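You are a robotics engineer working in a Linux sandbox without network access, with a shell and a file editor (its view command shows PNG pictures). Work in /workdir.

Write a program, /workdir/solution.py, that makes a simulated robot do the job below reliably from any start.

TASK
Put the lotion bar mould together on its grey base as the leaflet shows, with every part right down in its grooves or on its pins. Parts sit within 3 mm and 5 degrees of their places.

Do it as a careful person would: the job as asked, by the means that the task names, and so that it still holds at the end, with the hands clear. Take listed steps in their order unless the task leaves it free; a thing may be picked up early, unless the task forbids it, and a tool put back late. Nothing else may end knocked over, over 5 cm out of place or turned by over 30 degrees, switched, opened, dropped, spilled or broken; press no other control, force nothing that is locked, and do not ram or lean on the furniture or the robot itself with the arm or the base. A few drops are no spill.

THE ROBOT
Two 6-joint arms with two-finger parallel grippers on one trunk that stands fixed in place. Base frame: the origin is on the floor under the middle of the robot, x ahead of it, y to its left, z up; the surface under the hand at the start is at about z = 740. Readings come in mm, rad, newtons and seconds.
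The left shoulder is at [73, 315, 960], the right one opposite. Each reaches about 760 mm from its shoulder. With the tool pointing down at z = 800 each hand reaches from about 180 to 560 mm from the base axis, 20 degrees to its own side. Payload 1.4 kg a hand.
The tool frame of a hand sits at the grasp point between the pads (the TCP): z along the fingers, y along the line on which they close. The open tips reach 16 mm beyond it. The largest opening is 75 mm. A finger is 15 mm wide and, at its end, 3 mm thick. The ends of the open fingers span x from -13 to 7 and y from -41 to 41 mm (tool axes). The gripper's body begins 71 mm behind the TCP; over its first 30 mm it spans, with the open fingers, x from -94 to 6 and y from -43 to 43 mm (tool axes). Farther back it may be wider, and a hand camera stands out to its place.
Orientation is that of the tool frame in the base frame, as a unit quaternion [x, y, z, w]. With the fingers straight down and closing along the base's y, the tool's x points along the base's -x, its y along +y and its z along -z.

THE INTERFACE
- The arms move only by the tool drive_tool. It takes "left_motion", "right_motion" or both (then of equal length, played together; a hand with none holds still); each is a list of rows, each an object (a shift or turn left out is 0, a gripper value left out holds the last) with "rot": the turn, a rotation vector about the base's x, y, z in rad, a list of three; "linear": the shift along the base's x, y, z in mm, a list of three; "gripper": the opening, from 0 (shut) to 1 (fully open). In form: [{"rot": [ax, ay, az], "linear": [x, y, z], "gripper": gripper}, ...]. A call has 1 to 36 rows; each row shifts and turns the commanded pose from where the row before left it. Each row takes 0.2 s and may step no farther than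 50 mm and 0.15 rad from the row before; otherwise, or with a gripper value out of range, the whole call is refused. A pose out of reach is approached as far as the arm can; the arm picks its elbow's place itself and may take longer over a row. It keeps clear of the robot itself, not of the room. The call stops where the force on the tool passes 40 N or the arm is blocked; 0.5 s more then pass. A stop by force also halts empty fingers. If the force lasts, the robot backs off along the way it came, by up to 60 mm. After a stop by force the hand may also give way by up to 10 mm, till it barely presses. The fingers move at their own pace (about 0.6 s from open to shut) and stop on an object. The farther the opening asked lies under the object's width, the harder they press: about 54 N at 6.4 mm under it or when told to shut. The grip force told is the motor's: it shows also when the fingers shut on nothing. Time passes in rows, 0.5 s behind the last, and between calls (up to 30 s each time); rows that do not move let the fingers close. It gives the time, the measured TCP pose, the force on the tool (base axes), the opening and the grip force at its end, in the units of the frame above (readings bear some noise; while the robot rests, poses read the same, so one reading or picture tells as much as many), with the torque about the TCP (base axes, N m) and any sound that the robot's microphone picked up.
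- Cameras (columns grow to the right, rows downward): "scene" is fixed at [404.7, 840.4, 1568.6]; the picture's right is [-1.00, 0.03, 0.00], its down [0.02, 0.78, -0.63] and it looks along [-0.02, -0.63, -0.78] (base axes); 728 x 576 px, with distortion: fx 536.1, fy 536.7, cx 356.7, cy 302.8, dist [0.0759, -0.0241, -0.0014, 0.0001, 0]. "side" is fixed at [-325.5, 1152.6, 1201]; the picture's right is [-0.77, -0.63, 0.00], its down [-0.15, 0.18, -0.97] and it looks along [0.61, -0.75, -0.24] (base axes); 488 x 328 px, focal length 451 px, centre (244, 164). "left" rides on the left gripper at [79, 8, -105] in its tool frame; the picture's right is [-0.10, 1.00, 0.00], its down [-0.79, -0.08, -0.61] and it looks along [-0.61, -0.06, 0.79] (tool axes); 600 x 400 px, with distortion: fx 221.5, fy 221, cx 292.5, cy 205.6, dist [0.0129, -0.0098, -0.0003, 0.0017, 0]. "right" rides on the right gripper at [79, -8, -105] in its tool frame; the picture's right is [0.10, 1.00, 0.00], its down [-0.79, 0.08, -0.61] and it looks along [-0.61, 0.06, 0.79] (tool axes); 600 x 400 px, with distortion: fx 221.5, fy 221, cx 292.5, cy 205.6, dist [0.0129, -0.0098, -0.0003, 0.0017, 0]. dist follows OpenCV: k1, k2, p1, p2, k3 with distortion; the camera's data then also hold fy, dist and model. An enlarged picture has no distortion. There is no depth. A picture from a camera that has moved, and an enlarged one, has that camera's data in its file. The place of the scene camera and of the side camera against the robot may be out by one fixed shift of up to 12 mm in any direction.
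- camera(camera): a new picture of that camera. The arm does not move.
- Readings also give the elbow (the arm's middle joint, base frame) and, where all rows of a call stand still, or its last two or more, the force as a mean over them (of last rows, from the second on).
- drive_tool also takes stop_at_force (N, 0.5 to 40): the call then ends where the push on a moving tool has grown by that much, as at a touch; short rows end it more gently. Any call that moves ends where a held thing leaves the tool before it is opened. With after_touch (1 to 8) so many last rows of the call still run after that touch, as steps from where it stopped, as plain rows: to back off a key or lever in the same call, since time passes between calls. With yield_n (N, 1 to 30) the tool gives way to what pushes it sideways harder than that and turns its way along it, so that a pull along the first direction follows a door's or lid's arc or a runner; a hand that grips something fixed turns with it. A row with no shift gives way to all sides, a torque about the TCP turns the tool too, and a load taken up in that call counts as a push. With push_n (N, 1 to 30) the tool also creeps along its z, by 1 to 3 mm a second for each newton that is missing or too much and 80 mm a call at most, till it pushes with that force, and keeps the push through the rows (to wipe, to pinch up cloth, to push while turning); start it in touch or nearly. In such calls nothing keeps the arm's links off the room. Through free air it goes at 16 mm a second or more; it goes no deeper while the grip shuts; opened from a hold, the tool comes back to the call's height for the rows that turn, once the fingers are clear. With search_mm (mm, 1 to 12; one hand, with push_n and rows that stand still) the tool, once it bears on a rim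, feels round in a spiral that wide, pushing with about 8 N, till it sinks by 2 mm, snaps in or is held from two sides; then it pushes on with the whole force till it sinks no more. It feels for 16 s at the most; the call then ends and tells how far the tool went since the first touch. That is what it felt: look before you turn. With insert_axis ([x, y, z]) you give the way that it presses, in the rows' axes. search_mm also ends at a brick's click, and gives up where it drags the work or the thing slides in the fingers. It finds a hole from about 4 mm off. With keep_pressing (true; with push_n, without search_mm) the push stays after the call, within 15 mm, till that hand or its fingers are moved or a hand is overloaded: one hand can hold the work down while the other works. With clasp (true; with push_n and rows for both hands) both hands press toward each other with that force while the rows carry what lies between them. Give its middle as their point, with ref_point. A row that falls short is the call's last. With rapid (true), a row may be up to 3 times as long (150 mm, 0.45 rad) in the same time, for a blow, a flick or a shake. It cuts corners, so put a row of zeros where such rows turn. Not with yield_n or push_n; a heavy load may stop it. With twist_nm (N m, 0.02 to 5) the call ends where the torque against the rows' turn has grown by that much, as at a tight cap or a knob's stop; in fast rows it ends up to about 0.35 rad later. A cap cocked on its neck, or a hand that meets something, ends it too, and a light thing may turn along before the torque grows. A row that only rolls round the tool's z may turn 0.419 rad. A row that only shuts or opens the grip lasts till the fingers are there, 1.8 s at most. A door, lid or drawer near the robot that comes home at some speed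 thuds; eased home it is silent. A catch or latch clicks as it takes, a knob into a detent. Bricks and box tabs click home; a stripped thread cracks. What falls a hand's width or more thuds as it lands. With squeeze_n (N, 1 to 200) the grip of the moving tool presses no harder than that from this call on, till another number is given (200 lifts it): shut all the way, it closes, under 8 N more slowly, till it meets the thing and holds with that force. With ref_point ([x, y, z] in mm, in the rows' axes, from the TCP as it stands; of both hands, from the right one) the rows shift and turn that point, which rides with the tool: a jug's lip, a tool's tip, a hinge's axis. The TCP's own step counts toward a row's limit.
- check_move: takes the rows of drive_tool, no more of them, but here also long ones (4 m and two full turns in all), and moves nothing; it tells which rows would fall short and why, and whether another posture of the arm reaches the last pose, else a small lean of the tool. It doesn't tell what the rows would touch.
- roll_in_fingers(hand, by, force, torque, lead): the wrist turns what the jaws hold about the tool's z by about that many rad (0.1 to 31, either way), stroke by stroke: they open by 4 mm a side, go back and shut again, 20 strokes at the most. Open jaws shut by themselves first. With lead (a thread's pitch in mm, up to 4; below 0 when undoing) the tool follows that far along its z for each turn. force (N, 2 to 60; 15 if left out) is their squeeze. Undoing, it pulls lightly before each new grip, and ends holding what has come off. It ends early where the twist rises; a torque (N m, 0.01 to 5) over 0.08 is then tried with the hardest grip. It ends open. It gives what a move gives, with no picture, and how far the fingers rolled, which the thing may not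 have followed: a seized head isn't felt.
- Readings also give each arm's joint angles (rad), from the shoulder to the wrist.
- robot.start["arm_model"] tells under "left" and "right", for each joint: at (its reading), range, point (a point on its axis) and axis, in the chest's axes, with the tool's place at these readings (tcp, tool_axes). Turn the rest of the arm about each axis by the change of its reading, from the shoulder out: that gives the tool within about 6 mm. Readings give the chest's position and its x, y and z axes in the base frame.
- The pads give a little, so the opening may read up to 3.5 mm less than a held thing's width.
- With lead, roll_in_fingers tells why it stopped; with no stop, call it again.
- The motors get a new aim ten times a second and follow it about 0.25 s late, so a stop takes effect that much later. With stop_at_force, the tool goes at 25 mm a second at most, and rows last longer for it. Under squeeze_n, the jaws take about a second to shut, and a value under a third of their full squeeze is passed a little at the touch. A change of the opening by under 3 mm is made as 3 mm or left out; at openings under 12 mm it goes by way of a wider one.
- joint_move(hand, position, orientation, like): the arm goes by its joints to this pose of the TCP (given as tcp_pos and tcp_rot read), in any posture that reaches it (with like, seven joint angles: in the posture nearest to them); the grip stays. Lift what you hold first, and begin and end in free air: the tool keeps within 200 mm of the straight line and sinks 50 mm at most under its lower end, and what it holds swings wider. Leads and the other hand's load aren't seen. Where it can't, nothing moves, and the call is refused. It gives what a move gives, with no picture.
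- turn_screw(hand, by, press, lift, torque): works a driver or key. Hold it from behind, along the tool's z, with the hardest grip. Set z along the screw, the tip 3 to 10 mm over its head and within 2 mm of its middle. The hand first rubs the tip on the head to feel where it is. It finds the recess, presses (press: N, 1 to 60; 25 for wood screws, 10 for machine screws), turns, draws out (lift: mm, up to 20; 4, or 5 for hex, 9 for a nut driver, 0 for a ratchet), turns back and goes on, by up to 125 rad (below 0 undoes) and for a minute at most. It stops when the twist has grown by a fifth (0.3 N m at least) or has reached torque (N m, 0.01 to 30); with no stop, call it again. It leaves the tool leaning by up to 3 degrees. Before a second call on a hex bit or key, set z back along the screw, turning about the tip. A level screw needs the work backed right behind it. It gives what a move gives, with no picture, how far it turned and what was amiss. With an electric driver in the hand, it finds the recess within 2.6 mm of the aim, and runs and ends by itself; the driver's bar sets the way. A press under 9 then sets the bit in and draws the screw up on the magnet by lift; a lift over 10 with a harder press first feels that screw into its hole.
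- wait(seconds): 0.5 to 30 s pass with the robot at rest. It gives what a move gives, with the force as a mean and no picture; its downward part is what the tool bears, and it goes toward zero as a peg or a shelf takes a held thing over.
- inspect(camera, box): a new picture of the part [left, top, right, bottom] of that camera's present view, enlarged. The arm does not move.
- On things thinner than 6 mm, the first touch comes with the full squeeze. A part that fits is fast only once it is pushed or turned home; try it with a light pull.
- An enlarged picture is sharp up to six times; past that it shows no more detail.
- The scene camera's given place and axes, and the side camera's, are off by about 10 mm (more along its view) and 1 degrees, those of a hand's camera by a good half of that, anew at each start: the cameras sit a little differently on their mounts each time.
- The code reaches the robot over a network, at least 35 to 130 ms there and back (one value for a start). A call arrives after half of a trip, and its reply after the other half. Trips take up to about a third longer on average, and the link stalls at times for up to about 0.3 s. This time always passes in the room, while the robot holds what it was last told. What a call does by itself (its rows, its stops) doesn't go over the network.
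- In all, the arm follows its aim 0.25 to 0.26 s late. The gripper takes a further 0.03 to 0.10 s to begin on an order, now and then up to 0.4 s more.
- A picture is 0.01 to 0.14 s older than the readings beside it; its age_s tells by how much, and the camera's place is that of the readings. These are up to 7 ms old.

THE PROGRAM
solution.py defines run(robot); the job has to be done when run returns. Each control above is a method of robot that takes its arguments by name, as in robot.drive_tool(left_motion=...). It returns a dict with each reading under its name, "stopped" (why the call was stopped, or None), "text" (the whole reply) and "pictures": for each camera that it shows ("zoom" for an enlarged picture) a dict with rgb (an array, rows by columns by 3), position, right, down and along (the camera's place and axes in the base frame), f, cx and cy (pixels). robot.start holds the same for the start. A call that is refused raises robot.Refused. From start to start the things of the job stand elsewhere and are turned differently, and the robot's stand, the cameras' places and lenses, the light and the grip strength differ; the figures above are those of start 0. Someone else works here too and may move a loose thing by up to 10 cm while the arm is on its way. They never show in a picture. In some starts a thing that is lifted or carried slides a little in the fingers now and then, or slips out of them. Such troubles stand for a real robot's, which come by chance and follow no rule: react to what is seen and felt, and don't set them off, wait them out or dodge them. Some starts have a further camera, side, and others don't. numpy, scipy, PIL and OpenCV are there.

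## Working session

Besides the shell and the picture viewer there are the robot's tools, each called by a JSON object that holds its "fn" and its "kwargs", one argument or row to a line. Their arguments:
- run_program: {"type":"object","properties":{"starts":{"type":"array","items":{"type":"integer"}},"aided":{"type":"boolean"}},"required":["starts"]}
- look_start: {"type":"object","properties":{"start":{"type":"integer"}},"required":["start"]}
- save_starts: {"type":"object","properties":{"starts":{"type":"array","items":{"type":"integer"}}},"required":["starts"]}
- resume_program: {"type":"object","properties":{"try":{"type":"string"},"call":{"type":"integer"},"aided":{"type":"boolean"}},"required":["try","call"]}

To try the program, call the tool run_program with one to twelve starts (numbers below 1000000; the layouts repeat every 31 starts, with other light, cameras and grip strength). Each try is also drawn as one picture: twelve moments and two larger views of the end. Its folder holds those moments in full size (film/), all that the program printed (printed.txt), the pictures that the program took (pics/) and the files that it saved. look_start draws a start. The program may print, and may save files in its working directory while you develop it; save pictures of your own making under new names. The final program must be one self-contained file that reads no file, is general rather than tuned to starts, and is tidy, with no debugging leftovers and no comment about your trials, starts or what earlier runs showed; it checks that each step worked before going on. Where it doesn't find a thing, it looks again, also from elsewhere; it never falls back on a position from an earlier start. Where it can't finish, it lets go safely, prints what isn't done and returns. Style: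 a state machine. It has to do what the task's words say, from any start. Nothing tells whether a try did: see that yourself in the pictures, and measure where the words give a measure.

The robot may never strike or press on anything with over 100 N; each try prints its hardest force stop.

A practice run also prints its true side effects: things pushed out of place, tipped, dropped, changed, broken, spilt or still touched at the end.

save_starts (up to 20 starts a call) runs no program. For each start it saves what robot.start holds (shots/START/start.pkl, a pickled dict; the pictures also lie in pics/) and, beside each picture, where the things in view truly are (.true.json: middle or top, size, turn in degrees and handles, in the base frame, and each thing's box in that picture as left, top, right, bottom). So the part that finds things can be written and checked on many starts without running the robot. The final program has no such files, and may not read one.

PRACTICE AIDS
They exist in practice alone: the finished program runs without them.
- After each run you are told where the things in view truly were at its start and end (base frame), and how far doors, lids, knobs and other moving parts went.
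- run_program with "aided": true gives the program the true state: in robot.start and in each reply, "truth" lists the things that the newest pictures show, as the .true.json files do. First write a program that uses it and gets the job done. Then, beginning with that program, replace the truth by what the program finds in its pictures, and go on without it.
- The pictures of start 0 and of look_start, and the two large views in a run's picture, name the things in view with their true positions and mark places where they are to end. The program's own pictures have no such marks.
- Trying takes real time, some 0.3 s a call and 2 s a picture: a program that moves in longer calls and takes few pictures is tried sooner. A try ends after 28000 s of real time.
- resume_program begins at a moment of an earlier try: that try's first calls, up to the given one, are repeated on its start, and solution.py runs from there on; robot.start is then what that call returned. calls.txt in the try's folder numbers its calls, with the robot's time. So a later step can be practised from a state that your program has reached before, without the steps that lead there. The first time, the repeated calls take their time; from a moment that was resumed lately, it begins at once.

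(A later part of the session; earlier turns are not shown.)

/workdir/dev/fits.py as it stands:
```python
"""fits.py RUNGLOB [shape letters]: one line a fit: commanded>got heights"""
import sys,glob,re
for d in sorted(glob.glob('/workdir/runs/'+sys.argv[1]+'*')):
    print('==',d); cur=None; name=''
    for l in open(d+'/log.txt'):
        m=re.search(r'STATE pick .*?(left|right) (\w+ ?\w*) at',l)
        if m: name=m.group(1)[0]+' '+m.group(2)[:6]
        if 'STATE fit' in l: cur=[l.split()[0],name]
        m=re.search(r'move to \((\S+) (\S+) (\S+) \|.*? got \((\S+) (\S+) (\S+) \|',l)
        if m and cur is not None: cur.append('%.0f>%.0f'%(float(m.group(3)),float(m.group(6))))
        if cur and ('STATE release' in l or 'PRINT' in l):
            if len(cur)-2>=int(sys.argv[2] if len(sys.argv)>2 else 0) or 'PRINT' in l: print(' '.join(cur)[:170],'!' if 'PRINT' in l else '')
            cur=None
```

{"fn": "run_program", "kwargs": {
  "starts": [0,1,3,7,24,2,4,5,9,10,11,12],
  "aided": true
}}

```text
start 0: the program ran to its end; ended at 1131 s after 939 calls; force stops 0; side effects: none; picture: runs/025_start0/film.png
truly, at the start (base frame, mm): corner post middle [424.0, 472.0, 782.0], turned -90.0 degrees; corner post middle [424.0, 424.0, 782.0], turned -90.0 degrees; corner post middle [480.0, 472.0, 782.0], turned -90.0 degrees; corner post middle [480.0, 424.0, 782.0], turned -90.0 degrees; mould wall middle [452.0, 374.0, 770.0], turned 0.0 degrees; mould wall middle [535.0, 543.0, 767.0], turned -88.0 degrees; mould wall middle [452.0, 276.0, 770.0], turned 0.0 degrees; mould wall middle [499.0, 229.0, 770.0], turned -2.0 degrees; teal divider middle [452.0, -67.0, 770.0], turned 0.0 degrees; teal divider middle [452.0, -163.0, 770.0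], turned 0.0 degrees; pink divider middle [452.0, -115.0, 770.0], turned 0.0 degrees; pink divider middle [452.0, -211.0, 770.0], turned 0.0 degrees; lock bar middle [452.0, -261.0, 762.0], turned 0.0 degrees; lock bar middle [452.0, -311.0, 762.0], turned 0.0 degrees
truly, at the end (base frame, mm): corner post middle [358.0, 167.0, 790.0], turned -89.0 degrees; corner post middle [534.0, -6.0, 790.0], turned -89.0 degrees; corner post middle [532.0, 168.0, 790.0], turned -89.0 degrees; corner post middle [359.0, -8.0, 790.0], turned -89.0 degrees; mould wall middle [358.0, 80.0, 790.0], turned -89.0 degrees; mould wall middle [447.0, -7.0, 790.0], turned -179.0 degrees; mould wall middle [445.0, 168.0, 790.0], turned 1.0 degrees; mould wall middle [533.0, 81.0, 790.0], turned -89.0 degrees; teal divider middle [473.0, 81.0, 790.0], turned 91.0 degrees; teal divider middle [419.0, 80.0, 790.0], turned 91.0 degrees; pink divider middle [446.0, 107.0, 790.0], turned 0.0 degrees; pink divider middle [446.0, 53.0, 790.0], turned 0.0 degrees; lock bar middle [533.0, 81.0, 816.0], turned 91.0 degrees; lock bar middle [358.0, 80.0, 816.0], turned 91.0 degrees
The mould is put together.
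calls 939 state None seated 14 real 1947 {'inspect': 484, 'drive_tool': 1053}

start 1: the program ran to its end; ended at 1338 s after 990 calls; force stops 0; side effects: none; picture: runs/025_start1/film.png
truly, at the start (base frame, mm): corner post middle [474.0, 372.0, 782.0], turned -90.0 degrees; corner post middle [474.0, 324.0, 782.0], turned -90.0 degrees; corner post middle [530.0, 372.0, 782.0], turned -90.0 degrees; corner post middle [530.0, 324.0, 782.0], turned -90.0 degrees; mould wall middle [502.0, 274.0, 770.0], turned 0.0 degrees; mould wall middle [502.0, 225.0, 770.0], turned 0.0 degrees; mould wall middle [502.0, 176.0, 770.0], turned 0.0 degrees; mould wall middle [502.0, 127.0, 770.0], turned 0.0 degrees; teal divider middle [502.0, -167.0, 770.0], turned 0.0 degrees; teal divider middle [502.0, -263.0, 770.0], turned 0.0 degrees; pink divider middle [502.0, -215.0, 770.0], turned 0.0 degrees; pink divider middle [502.0, -311.0, 770.0], turned 0.0 degrees; lock bar middle [502.0, -361.0, 762.0], turned 0.0 degrees; lock bar middle [502.0, -411.0, 762.0], turned 0.0 degrees; mould base middle [502.0, -20.0, 759.0], turned -90.0 degrees; mould kit board middle [487.0, -20.0, 750.0], turned -90.0 degrees
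truly, at the end (base frame, mm): corner post middle [413.0, -108.0, 790.0], turned 179.0 degrees; corner post middle [587.0, -110.0, 790.0], turned -91.0 degrees; corner post middle [415.0, 66.0, 790.0], turned -91.0 degrees; corner post middle [589.0, 65.0, 790.0], turned -90.0 degrees; mould wall middle [414.0, -22.0, 790.0], turned -91.0 degrees; mould wall middle [502.0, 65.0, 790.0], turned 0.0 degrees; mould wall middle [501.0, -109.0, 790.0], turned -1.0 degrees; mould wall middle [589.0, -23.0, 790.0], turned -91.0 degrees; teal divider middle [528.0, -23.0, 790.0], turned 90.0 degrees; teal divider middle [474.0, -22.0, 790.0], turned 90.0 degrees; pink divider middle [501.0, 5.0, 790.0], turned -1.0 degrees; pink divider middle [500.0, -50.0, 790.0], turned -1.0 degrees; lock bar middle [588.0, -23.0, 816.0], turned 89.0 degrees; lock bar middle [414.0, -21.0, 816.0], turned 90.0 degrees
Trouble in state search: a corner post is missing
Trouble in state search: the pictures do not match the kit
The mould is put together.
calls 990 state None seated 14 real 1896 {'inspect': 394, 'drive_tool': 1019}

start 3: the program ran to its end; ended at 1329 s after 1010 calls; force stops 0; side effects: none; picture: runs/025_start3/film.png
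truly, at the start (base frame, mm): corner post middle [524.0, 472.0, 782.0], turned -90.0 degrees; corner post middle [524.0, 424.0, 782.0], turned -90.0 degrees; corner post middle [580.0, 472.0, 782.0], turned -90.0 degrees; corner post middle [580.0, 424.0, 782.0], turned -90.0 degrees; mould wall middle [552.0, 374.0, 770.0], turned 0.0 degrees; mould wall middle [487.0, 571.0, 761.0], turned 144.0 degrees; mould wall middle [552.0, 276.0, 770.0], turned 0.0 degrees; mould wall middle [491.0, 213.0, 770.0], turned 177.0 degrees; teal divider middle [552.0, -67.0, 770.0], turned 0.0 degrees; teal divider middle [552.0, -163.0, 770.0], turned 0.0 degrees; pink divider middle [552.0, -115.0, 770.0], turned 0.0 degrees; pink divider middle [552.0, -211.0, 770.0], turned 0.0 degrees; lock bar middle [552.0, -261.0, 762.0], turned 0.0 degrees; lock bar middle [552.0, -311.0, 762.0], turned 0.0 degrees
truly, at the end (base frame, mm): corner post middle [467.0, -8.0, 790.0], turned -90.0 degrees; corner post middle [641.0, -8.0, 790.0], turned -90.0 degrees; corner post middle [641.0, 166.0, 790.0], turned -90.0 degrees; corner post middle [466.0, 166.0, 790.0], turned -90.0 degrees; mould wall middle [466.0, 79.0, 790.0], turned -90.0 degrees; mould wall middle [554.0, -8.0, 790.0], turned -180.0 degrees; mould wall middle [553.0, 166.0, 790.0], turned 0.0 degrees; mould wall middle [641.0, 79.0, 790.0], turned 90.0 degrees; teal divider middle [580.0, 79.0, 790.0], turned 90.0 degrees; teal divider middle [526.0, 79.0, 790.0], turned 90.0 degrees; pink divider middle [553.0, 106.0, 790.0], turned 0.0 degrees; pink divider middle [554.0, 53.0, 790.0], turned 0.0 degrees; lock bar middle [641.0, 79.0, 816.0], turned 90.0 degrees; lock bar middle [467.0, 79.0, 816.0],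 turned 90.0 degrees
Trouble in state release: the corner post is not where it was
Trouble in state pick: the corner post is not where it was
Trouble in state pick: the corner post is not where it was
Trouble in state release: the corner post is not where it was
Trouble in state release: the wall is not where it was
Trouble in state pick: the pink divider is not where it was
Trouble in state pick: the pink divider is not where it was
The mould is put together.
calls 1010 state None seated 14 real 2093 {'inspect': 494, 'drive_tool': 1016}

start 7: the program ran to its end; ended at 727 s after 715 calls; force stops 0; side effects: none; picture: runs/025_start7/film.png
truly, at the start (base frame, mm): corner post middle [424.0, 522.0, 782.0], turned -90.0 degrees; corner post middle [424.0, 474.0, 782.0], turned -90.0 degrees; corner post middle [480.0, 522.0, 782.0], turned -90.0 degrees; corner post middle [480.0, 474.0, 782.0], turned -90.0 degrees; mould wall middle [452.0, 424.0, 770.0], turned 0.0 degrees; mould wall middle [452.0, 375.0, 770.0], turned 0.0 degrees; mould wall middle [452.0, 326.0, 770.0], turned 0.0 degrees; mould wall middle [452.0, 277.0, 770.0], turned 0.0 degrees; teal divider middle [452.0, -17.0, 770.0], turned 0.0 degrees; teal divider middle [452.0, -113.0, 770.0], turned 0.0 degrees; pink divider middle [452.0, -65.0, 770.0], turned 0.0 degrees; pink divider middle [452.0, -161.0, 770.0], turned 0.0 degrees; lock bar middle [452.0, -211.0, 762.0], turned 0.0 degrees; lock bar middle [452.0, -261.0, 762.0], turned 0.0 degrees; mould base middle [452.0, 130.0, 759.0], turned -90.0 degrees; mould kit board middle [437.0, 130.0, 750.0], turned -90.0 degrees
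truly, at the end (base frame, mm): corner post middle [357.0, 216.0, 790.0], turned -89.0 degrees; corner post middle [535.0, 45.0, 790.0], turned -89.0 degrees; corner post middle [531.0, 219.0, 790.0], turned -89.0 degrees; corner post middle [360.0, 42.0, 790.0], turned -89.0 degrees; mould wall middle [448.0, 43.0, 790.0], turned 1.0 degrees; mould wall middle [359.0, 129.0, 790.0], turned -89.0 degrees; mould wall middle [444.0, 218.0, 790.0], turned 1.0 degrees; mould wall middle [533.0, 132.0, 790.0], turned -89.0 degrees; teal divider middle [473.0, 131.0, 790.0], turned -89.0 degrees; teal divider middle [419.0, 130.0, 790.0], turned 91.0 degrees; pink divider middle [445.0, 157.0, 790.0], turned 1.0 degrees; pink divider middle [447.0, 104.0, 790.0], turned 1.0 degrees; lock bar middle [532.0, 132.0, 816.0], turned 91.0 degrees; lock bar middle [358.0, 129.0, 816.0], turned 91.0 degrees
The mould is put together.
calls 715 state None seated 14 real 1198 {'inspect': 291, 'drive_tool': 750}

start 24: the program ran to its end; ended at 708 s after 734 calls; force stops 0; side effects: none; picture: runs/025_start24/film.png
truly, at the start (base frame, mm): corner post middle [424.0, 522.0, 782.0], turned -90.0 degrees; corner post middle [424.0, 474.0, 782.0], turned -90.0 degrees; corner post middle [480.0, 522.0, 782.0], turned -90.0 degrees; corner post middle [480.0, 474.0, 782.0], turned -90.0 degrees; mould wall middle [452.0, 424.0, 770.0], turned 0.0 degrees; mould wall middle [580.0, 492.0, 770.0], turned -87.0 degrees; mould wall middle [452.0, 326.0, 770.0], turned 0.0 degrees; mould wall middle [452.0, 277.0, 770.0], turned 0.0 degrees; teal divider middle [452.0, -17.0, 770.0], turned 0.0 degrees; teal divider middle [452.0, -113.0, 770.0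], turned 0.0 degrees; pink divider middle [452.0, -65.0, 770.0], turned 0.0 degrees; pink divider middle [452.0, -161.0, 770.0], turned 0.0 degrees; lock bar middle [452.0, -211.0, 762.0], turned 0.0 degrees; lock bar middle [452.0, -261.0, 762.0], turned 0.0 degrees
truly, at the end (base frame, mm): corner post middle [361.0, 214.0, 790.0], turned -89.0 degrees; corner post middle [538.0, 43.0, 790.0], turned -89.0 degrees; corner post middle [535.0, 218.0, 790.0], turned -89.0 degrees; corner post middle [364.0, 40.0, 790.0], turned -89.0 degrees; mould wall middle [452.0, 41.0, 790.0], turned 1.0 degrees; mould wall middle [537.0, 130.0, 790.0], turned 91.0 degrees; mould wall middle [362.0, 127.0, 790.0], turned -89.0 degrees; mould wall middle [447.0, 216.0, 790.0], turned 1.0 degrees; teal divider middle [476.0, 129.0, 790.0], turned -88.0 degrees; teal divider middle [422.0, 128.0, 790.0], turned 92.0 degrees; pink divider middle [449.0, 155.0, 790.0], turned 1.0 degrees; pink divider middle [450.0, 102.0, 790.0], turned 1.0 degrees; lock bar middle [537.0, 131.0, 816.0], turned 91.0 degrees; lock bar middle [363.0, 127.0, 816.0], turned 91.0 degrees
The mould is put together.
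calls 734 state None seated 14 real 1237 {'inspect': 256, 'drive_tool': 798}

start 2: the program ran to its end; ended at 826 s after 806 calls; force stops 0; side effects: none; picture: runs/025_start2/film.png
truly, at the start (base frame, mm): corner post middle [524.0, 372.0, 782.0], turned -90.0 degrees; corner post middle [524.0, 324.0, 782.0], turned -90.0 degrees; corner post middle [580.0, 372.0, 782.0], turned -90.0 degrees; corner post middle [580.0, 324.0, 782.0], turned -90.0 degrees; mould wall middle [552.0, 274.0, 770.0], turned 0.0 degrees; mould wall middle [533.0, 458.0, 761.0], turned -174.0 degrees; mould wall middle [552.0, 176.0, 770.0], turned 0.0 degrees; mould wall middle [532.0, 131.0, 770.0], turned -11.0 degrees; teal divider middle [552.0, -167.0, 770.0], turned 0.0 degrees; teal divider middle [552.0, -263.0, 770.0], turned 0.0 degrees; pink divider middle [552.0, -215.0, 770.0], turned 0.0 degrees; pink divider middle [552.0, -311.0, 770.0], turned 0.0 degrees; lock bar middle [552.0, -361.0, 762.0], turned 0.0 degrees; lock bar middle [552.0, -411.0, 762.0], turned 0.0 degrees
truly, at the end (base frame, mm): corner post middle [640.0, 67.0, 790.0], turned -91.0 degrees; corner post middle [638.0, -108.0, 790.0], turned -90.0 degrees; corner post middle [465.0, 68.0, 790.0], turned -91.0 degrees; corner post middle [464.0, -106.0, 790.0], turned 179.0 degrees; mould wall middle [464.0, -18.0, 790.0], turned -91.0 degrees; mould wall middle [639.0, -20.0, 790.0], turned 90.0 degrees; mould wall middle [551.0, -106.0, 790.0], turned 0.0 degrees; mould wall middle [553.0, 68.0, 790.0], turned 0.0 degrees; teal divider middle [525.0, -19.0, 790.0], turned 90.0 degrees; teal divider middle [579.0, -20.0, 790.0], turned 90.0 degrees;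 pink divider middle [552.0, -46.0, 790.0], turned -1.0 degrees; pink divider middle [551.0, 7.0, 790.0], turned -1.0 degrees; lock bar middle [464.0, -19.0, 816.0], turned 90.0 degrees; lock bar middle [639.0, -20.0, 816.0], turned 90.0 degrees
Trouble in state release: the corner post is not where it was
The mould is put together.
calls 806 state None seated 14 real 1405 {'inspect': 327, 'drive_tool': 790}

start 4: the program ran to its end; ended at 1146 s after 1016 calls; force stops 0; side effects: none; picture: runs/025_start4/film.png
truly, at the start (base frame, mm): corner post middle [474.0, 472.0, 782.0], turned -90.0 degrees; corner post middle [474.0, 424.0, 782.0], turned -90.0 degrees; corner post middle [530.0, 472.0, 782.0], turned -90.0 degrees; corner post middle [530.0, 424.0, 782.0], turned -90.0 degrees; mould wall middle [502.0, 374.0, 770.0], turned 0.0 degrees; mould wall middle [502.0, 325.0, 770.0], turned 0.0 degrees; mould wall middle [502.0, 276.0, 770.0], turned 0.0 degrees; mould wall middle [502.0, 227.0, 770.0], turned 0.0 degrees; teal divider middle [502.0, -67.0, 770.0], turned 0.0 degrees; teal divider middle [502.0, -163.0, 770.0], turned 0.0 degrees; pink divider middle [502.0, -115.0, 770.0], turned 0.0 degrees; pink divider middle [502.0, -211.0, 770.0], turned 0.0 degrees; lock bar middle [502.0, -261.0, 762.0], turned 0.0 degrees; lock bar middle [502.0, -311.0, 762.0], turned 0.0 degrees
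truly, at the end (base frame, mm): corner post middle [417.0, -9.0, 790.0], turned -89.0 degrees; corner post middle [591.0, -6.0, 790.0], turned -90.0 degrees; corner post middle [589.0, 168.0, 790.0], turned -89.0 degrees; corner post middle [414.0, 166.0, 790.0], turned -89.0 degrees; mould wall middle [504.0, -7.0, 790.0], turned 1.0 degrees; mould wall middle [416.0, 79.0, 790.0], turned -90.0 degrees; mould wall middle [502.0, 167.0, 790.0], turned 1.0 degrees; mould wall middle [590.0, 82.0, 790.0], turned -89.0 degrees; teal divider middle [530.0, 81.0, 790.0], turned 91.0 degrees; teal divider middle [476.0, 80.0, 790.0], turned 91.0 degrees; pink divider middle [503.0, 107.0, 790.0], turned 1.0 degrees; pink divider middle [502.0, 53.0, 790.0], turned 1.0 degrees; lock bar middle [589.0, 81.0, 816.0], turned 91.0 degrees; lock bar middle [416.0, 79.0, 816.0], turned 91.0 degrees
Trouble in state meet: the right hand's camera does not see the base
Trouble in state pick: the pictures do not match the kit
Trouble in state pick: the fingers did not close on the teal divider
Trouble in state pick: the teal divider is not where it was
Trouble in state pick: the pictures do not match the kit
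The mould is put together.
calls 1016 state None seated 14 real 1832 {'inspect': 427, 'drive_tool': 1052}

start 5: the program ran to its end; ended at 830 s after 790 calls; force stops 0; side effects: none; picture: runs/025_start5/film.png
truly, at the start (base frame, mm): corner post middle [524.0, 322.0, 782.0], turned -90.0 degrees; corner post middle [524.0, 274.0, 782.0], turned -90.0 degrees; corner post middle [580.0, 322.0, 782.0], turned -90.0 degrees; corner post middle [580.0, 274.0, 782.0], turned -90.0 degrees; mould wall middle [552.0, 224.0, 770.0], turned 0.0 degrees; mould wall middle [604.0, 180.0, 770.0], turned 172.0 degrees; mould wall middle [552.0, 126.0, 770.0], turned 0.0 degrees; mould wall middle [437.0, 77.0, 770.0], turned -178.0 degrees; teal divider middle [552.0, -217.0, 770.0], turned 0.0 degrees; teal divider middle [552.0, -313.0, 770.0], turned 0.0 degrees; pink divider middle [552.0, -265.0, 770.0], turned 0.0 degrees; pink divider middle [552.0, -361.0, 770.0], turned 0.0 degrees; lock bar middle [552.0, -411.0, 762.0], turned 0.0 degrees; lock bar middle [552.0, -461.0, 762.0], turned 0.0 degrees
truly, at the end (base frame, mm): corner post middle [641.0, 17.0, 790.0], turned -90.0 degrees; corner post middle [639.0, -158.0, 790.0], turned -90.0 degrees; corner post middle [467.0, 18.0, 790.0], turned -90.0 degrees; corner post middle [465.0, -156.0, 790.0], turned 180.0 degrees; mould wall middle [554.0, 18.0, 790.0], turned 0.0 degrees; mould wall middle [465.0, -69.0, 790.0], turned 90.0 degrees; mould wall middle [552.0, -157.0, 790.0], turned 0.0 degrees; mould wall middle [640.0, -70.0, 790.0], turned -90.0 degrees; teal divider middle [526.0, -70.0, 790.0], turned 89.0 degrees; teal divider middle [580.0, -70.0, 790.0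], turned 89.0 degrees; pink divider middle [553.0, -43.0, 790.0], turned 0.0 degrees; pink divider middle [552.0, -97.0, 790.0], turned 0.0 degrees; lock bar middle [640.0, -70.0, 816.0], turned 90.0 degrees; lock bar middle [465.0, -69.0, 816.0], turned 90.0 degrees
The mould is put together.
calls 790 state None seated 14 real 1394 {'inspect': 320, 'drive_tool': 844}

start 9: the program ran to its end; ended at 795 s after 773 calls; force stops 0; side effects: none; picture: runs/025_start9/film.png
truly, at the start (base frame, mm): corner post middle [524.0, 372.0, 782.0], turned -90.0 degrees; corner post middle [524.0, 324.0, 782.0], turned -90.0 degrees; corner post middle [580.0, 372.0, 782.0], turned -90.0 degrees; corner post middle [580.0, 324.0, 782.0], turned -90.0 degrees; mould wall middle [552.0, 274.0, 770.0], turned 0.0 degrees; mould wall middle [540.0, 478.0, 761.0], turned 2.0 degrees; mould wall middle [552.0, 176.0, 770.0], turned 0.0 degrees; mould wall middle [552.0, 127.0, 770.0], turned 0.0 degrees; teal divider middle [552.0, -167.0, 770.0], turned 0.0 degrees; teal divider middle [552.0, -263.0, 770.0], turned 0.0 degrees; pink divider middle [552.0, -215.0, 770.0], turned 0.0 degrees; pink divider middle [552.0, -311.0, 770.0], turned 0.0 degrees; lock bar middle [552.0, -361.0, 762.0], turned 0.0 degrees; lock bar middle [552.0, -411.0, 762.0], turned 0.0 degrees
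truly, at the end (base frame, mm): corner post middle [639.0, 67.0, 790.0], turned -90.0 degrees; corner post middle [639.0, -107.0, 790.0], turned -90.0 degrees; corner post middle [465.0, 67.0, 790.0], turned -90.0 degrees; corner post middle [465.0, -107.0, 790.0], turned 180.0 degrees; mould wall middle [552.0, 67.0, 790.0], turned 0.0 degrees; mould wall middle [465.0, -20.0, 790.0], turned -90.0 degrees; mould wall middle [552.0, -107.0, 790.0], turned 0.0 degrees; mould wall middle [639.0, -20.0, 790.0], turned -90.0 degrees; teal divider middle [525.0, -20.0, 790.0], turned 90.0 degrees; teal divider middle [579.0, -20.0, 790.0], turned 90.0 degrees; pink divider middle [552.0, -47.0, 790.0], turned 0.0 degrees; pink divider middle [552.0, 7.0, 790.0], turned 0.0 degrees; lock bar middle [465.0, -20.0, 816.0], turned 90.0 degrees; lock bar middle [639.0, -20.0, 816.0], turned 90.0 degrees
Trouble in state release: the wall is not where it was
The mould is put together.
calls 773 state None seated 14 real 1379 {'inspect': 375, 'drive_tool': 814}

start 10: the program ran to its end; ended at 1496 s after 1038 calls; force stops 0; side effects: none; picture: runs/025_start10/film.png
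truly, at the start (base frame, mm): corner post middle [474.0, 422.0, 782.0], turned -90.0 degrees; corner post middle [474.0, 374.0, 782.0], turned -90.0 degrees; corner post middle [530.0, 422.0, 782.0], turned -90.0 degrees; corner post middle [530.0, 374.0, 782.0], turned -90.0 degrees; mould wall middle [502.0, 324.0, 770.0], turned 0.0 degrees; mould wall middle [502.0, 275.0, 770.0], turned 0.0 degrees; mould wall middle [502.0, 226.0, 770.0], turned 0.0 degrees; mould wall middle [502.0, 177.0, 770.0], turned 0.0 degrees; teal divider middle [502.0, -117.0, 770.0], turned 0.0 degrees; teal divider middle [502.0, -213.0, 770.0], turned 0.0 degrees; pink divider middle [502.0, -165.0, 770.0], turned 0.0 degrees; pink divider middle [502.0, -261.0, 770.0], turned 0.0 degrees; lock bar middle [502.0, -311.0, 762.0], turned 0.0 degrees; lock bar middle [502.0, -361.0, 762.0], turned 0.0 degrees
truly, at the end (base frame, mm): corner post middle [490.0, 114.0, 790.0], turned -91.0 degrees; corner post middle [488.0, -60.0, 790.0], turned -91.0 degrees; corner post middle [316.0, 117.0, 790.0], turned -91.0 degrees; corner post middle [313.0, -58.0, 790.0], turned -91.0 degrees; mould wall middle [314.0, 30.0, 790.0], turned -91.0 degrees; mould wall middle [404.0, 116.0, 790.0], turned -1.0 degrees; mould wall middle [401.0, -59.0, 790.0], turned -1.0 degrees; mould wall middle [489.0, 28.0, 790.0], turned -91.0 degrees; teal divider middle [429.0, 29.0, 790.0], turned 89.0 degrees; teal divider middle [375.0, 29.0, 790.0], turned 89.0 degrees; pink divider middle [402.0, 56.0, 790.0], turned -1.0 degrees; pink divider middle [401.0, 2.0, 790.0], turned -1.0 degrees; lock bar middle [489.0, 27.0, 816.0], turned 89.0 degrees; lock bar middle [314.0, 30.0, 816.0],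 turned 89.0 degrees
Trouble in state search: a corner post is missing
Trouble in state search: a corner post is missing
Trouble in state search: a corner post is missing
Not done: 1 of 4 corner posts are not in place.
Not done: 1 of 4 walls are not in place.
Not done: 1 of 2 lock bars are not in place.
calls 1038 state None seated 11 real 2035 {'inspect': 381, 'drive_tool': 1112}

start 11: the program ran to its end; ended at 1524 s after 1007 calls; force stops 0; side effects: none; picture: runs/025_start11/film.png
truly, at the start (base frame, mm): corner post middle [474.0, 422.0, 782.0], turned -90.0 degrees; corner post middle [474.0, 374.0, 782.0], turned -90.0 degrees; corner post middle [530.0, 422.0, 782.0], turned -90.0 degrees; corner post middle [530.0, 374.0, 782.0], turned -90.0 degrees; mould wall middle [502.0, 324.0, 770.0], turned 0.0 degrees; mould wall middle [502.0, 275.0, 770.0], turned 0.0 degrees; mould wall middle [502.0, 226.0, 770.0], turned 0.0 degrees; mould wall middle [502.0, 177.0, 770.0], turned 0.0 degrees; teal divider middle [502.0, -117.0, 770.0], turned 0.0 degrees; teal divider middle [502.0, -213.0, 770.0], turned 0.0 degrees; pink divider middle [502.0, -165.0, 770.0], turned 0.0 degrees; pink divider middle [502.0, -261.0, 770.0], turned 0.0 degrees; lock bar middle [502.0, -311.0, 762.0], turned 0.0 degrees; lock bar middle [502.0, -361.0, 762.0], turned 0.0 degrees
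truly, at the end (base frame, mm): corner post middle [481.0, 113.0, 790.0], turned -91.0 degrees; corner post middle [477.0, -61.0, 790.0], turned -91.0 degrees; corner post middle [306.0, 117.0, 790.0], turned -91.0 degrees; corner post middle [303.0, -58.0, 790.0], turned -91.0 degrees; mould wall middle [304.0, 30.0, 790.0], turned -91.0 degrees; mould wall middle [394.0, 115.0, 790.0], turned -1.0 degrees; mould wall middle [390.0, -60.0, 790.0], turned -1.0 degrees; mould wall middle [479.0, 26.0, 790.0], turned -91.0 degrees; teal divider middle [418.0, 27.0, 790.0], turned 89.0 degrees; teal divider middle [364.0, 29.0, 790.0], turned 89.0 degrees; pink divider middle [392.0, 55.0, 790.0], turned -1.0 degrees; pink divider middle [391.0, 1.0, 790.0], turned -1.0 degrees; lock bar middle [479.0, 26.0, 816.0], turned 89.0 degrees; lock bar middle [304.0, 29.0, 816.0], turned 89.0 degrees
Trouble in state search: a wall is missing
Trouble in state search: a corner post is missing
Trouble in state search: a corner post is missing
Not done: 1 of 4 corner posts are not in place.
Not done: 1 of 4 walls are not in place.
Not done: 1 of 2 pink dividers are not in place.
Not done: 1 of 2 lock bars are not in place.
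calls 1007 state None seated 10 real 2049 {'inspect': 348, 'drive_tool': 1034}

start 12: the program ran to its end; ended at 888 s after 805 calls; force stops 0; side effects: none; picture: runs/025_start12/film.png
truly, at the start (base frame, mm): corner post middle [424.0, 522.0, 782.0], turned -90.0 degrees; corner post middle [424.0, 474.0, 782.0], turned -90.0 degrees; corner post middle [480.0, 522.0, 782.0], turned -90.0 degrees; corner post middle [480.0, 474.0, 782.0], turned -90.0 degrees; mould wall middle [452.0, 424.0, 770.0], turned 0.0 degrees; mould wall middle [398.0, 608.0, 761.0], turned 17.0 degrees; mould wall middle [452.0, 326.0, 770.0], turned 0.0 degrees; mould wall middle [483.0, 273.0, 770.0], turned 12.0 degrees; teal divider middle [452.0, -17.0, 770.0], turned 0.0 degrees; teal divider middle [452.0, -113.0, 770.0], turned 0.0 degrees; pink divider middle [452.0, -65.0, 770.0], turned 0.0 degrees; pink divider middle [452.0, -161.0, 770.0], turned 0.0 degrees; lock bar middle [452.0, -211.0, 762.0], turned 0.0 degrees; lock bar middle [452.0, -261.0, 762.0], turned 0.0 degrees; mould base middle [452.0, 130.0, 759.0], turned -90.0 degrees; mould kit board middle [437.0, 130.0, 750.0], turned -90.0 degrees
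truly, at the end (base frame, mm): corner post middle [363.0, 40.0, 790.0], turned -89.0 degrees; corner post middle [537.0, 45.0, 790.0], turned -88.0 degrees; corner post middle [533.0, 219.0, 790.0], turned -89.0 degrees; corner post middle [358.0, 215.0, 790.0], turned -89.0 degrees; mould wall middle [450.0, 43.0, 790.0], turned 2.0 degrees; mould wall middle [360.0, 128.0, 790.0], turned -88.0 degrees; mould wall middle [445.0, 217.0, 790.0], turned 1.0 degrees; mould wall middle [535.0, 132.0, 790.0], turned -89.0 degrees; teal divider middle [474.0, 131.0, 790.0], turned -89.0 degrees; teal divider middle [420.0, 130.0, 790.0], turned 91.0 degrees; pink divider middle [446.0, 157.0, 790.0], turned 2.0 degrees; pink divider middle [448.0, 103.0, 790.0], turned 1.0 degrees; lock bar middle [535.0, 132.0, 816.0], turned 91.0 degrees; lock bar middle [361.0, 128.0, 816.0], turned 92.0 degrees
The mould is put together.
calls 805 state None seated 14 real 1560 {'inspect': 298, 'drive_tool': 924}
```

```bash
cd /workdir/dev; ls ../runs | tail -13 | tr '\n' ' '; grep -H "PRINT" ../runs/025_start*/log.txt | cut -c13-130; python3 fits.py 025_start 9
```

```text
024_start8 025_start0 025_start1 025_start10 025_start11 025_start12 025_start2 025_start24 025_start3 025_start4 025_start5 025_start7 025_start9 start0/log.txt:[939] PRINT The mould is put together.
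start1/log.txt:[816] PRINT Trouble in state search: a corner post is missing
start1/log.txt:[913] PRINT Trouble in state search: the pictures do not match the kit
start1/log.txt:[990] PRINT The mould is put together.
start10/log.txt:[849] PRINT Trouble in state search: a corner post is missing
start10/log.txt:[943] PRINT Trouble in state search: a corner post is missing
start10/log.txt:[1037] PRINT Trouble in state search: a corner post is missing
start10/log.txt:[1038] PRINT Not done: 1 of 4 corner posts are not in place.
start10/log.txt:[1038] PRINT Not done: 1 of 4 walls are not in place.
start10/log.txt:[1038] PRINT Not done: 1 of 2 lock bars are not in place.
start11/log.txt:[812] PRINT Trouble in state search: a wall is missing
start11/log.txt:[909] PRINT Trouble in state search: a corner post is missing
start11/log.txt:[1006] PRINT Trouble in state search: a corner post is missing
start11/log.txt:[1007] PRINT Not done: 1 of 4 corner posts are not in place.
start11/log.txt:[1007] PRINT Not done: 1 of 4 walls are not in place.
start11/log.txt:[1007] PRINT Not done: 1 of 2 pink dividers are not in place.
start11/log.txt:[1007] PRINT Not done: 1 of 2 lock bars are not in place.
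start12/log.txt:[805] PRINT The mould is put together.
start2/log.txt:[94] PRINT Trouble in state release: the corner post is not where it was
start2/log.txt:[806] PRINT The mould is put together.
start24/log.txt:[734] PRINT The mould is put together.
start3/log.txt:[99] PRINT Trouble in state release: the corner post is not where it was
start3/log.txt:[234] PRINT Trouble in state pick: the corner post is not where it was
start3/log.txt:[261] PRINT Trouble in state pick: the corner post is not where it was
start3/log.txt:[319] PRINT Trouble in state release: the corner post is not where it was
start3/log.txt:[383] PRINT Trouble in state release: the wall is not where it was
start3/log.txt:[726] PRINT Trouble in state pick: the pink divider is not where it was
start3/log.txt:[748] PRINT Trouble in state pick: the pink divider is not where it was
start3/log.txt:[1010] PRINT The mould is put together.
start4/log.txt:[15] PRINT Trouble in state meet: the right hand's camera does not see the base
start4/log.txt:[617] PRINT Trouble in state pick: the pictures do not match the kit
start4/log.txt:[686] PRINT Trouble in state pick: the fingers did not close on the teal divider
start4/log.txt:[706] PRINT Trouble in state pick: the teal divider is not where it was
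start4/log.txt:[737] PRINT Trouble in state pick: the pictures do not match the kit
start4/log.txt:[1016] PRINT The mould is put together.
start5/log.txt:[790] PRINT The mould is put together.
start7/log.txt:[715] PRINT The mould is put together.
start9/log.txt:[405] PRINT Trouble in state release: the wall is not where it was
start9/log.txt:[773] PRINT The mould is put together.
== /workdir/runs/025_start0
== /workdir/runs/025_start1
== /workdir/runs/025_start10
== /workdir/runs/025_start11
== /workdir/runs/025_start12
[232] l wall 54>54 54>52 54>52 54>51 44>49 44>43 40>40 34>35 -3>1 
[419] l teal d 54>52 54>52 54>52 54>53 44>46 40>43 34>37 -3>5 0>5 -2>5 
== /workdir/runs/025_start2
== /workdir/runs/025_start24
== /workdir/runs/025_start3
== /workdir/runs/025_start4
== /workdir/runs/025_start5
== /workdir/runs/025_start7
== /workdir/runs/025_start9
```

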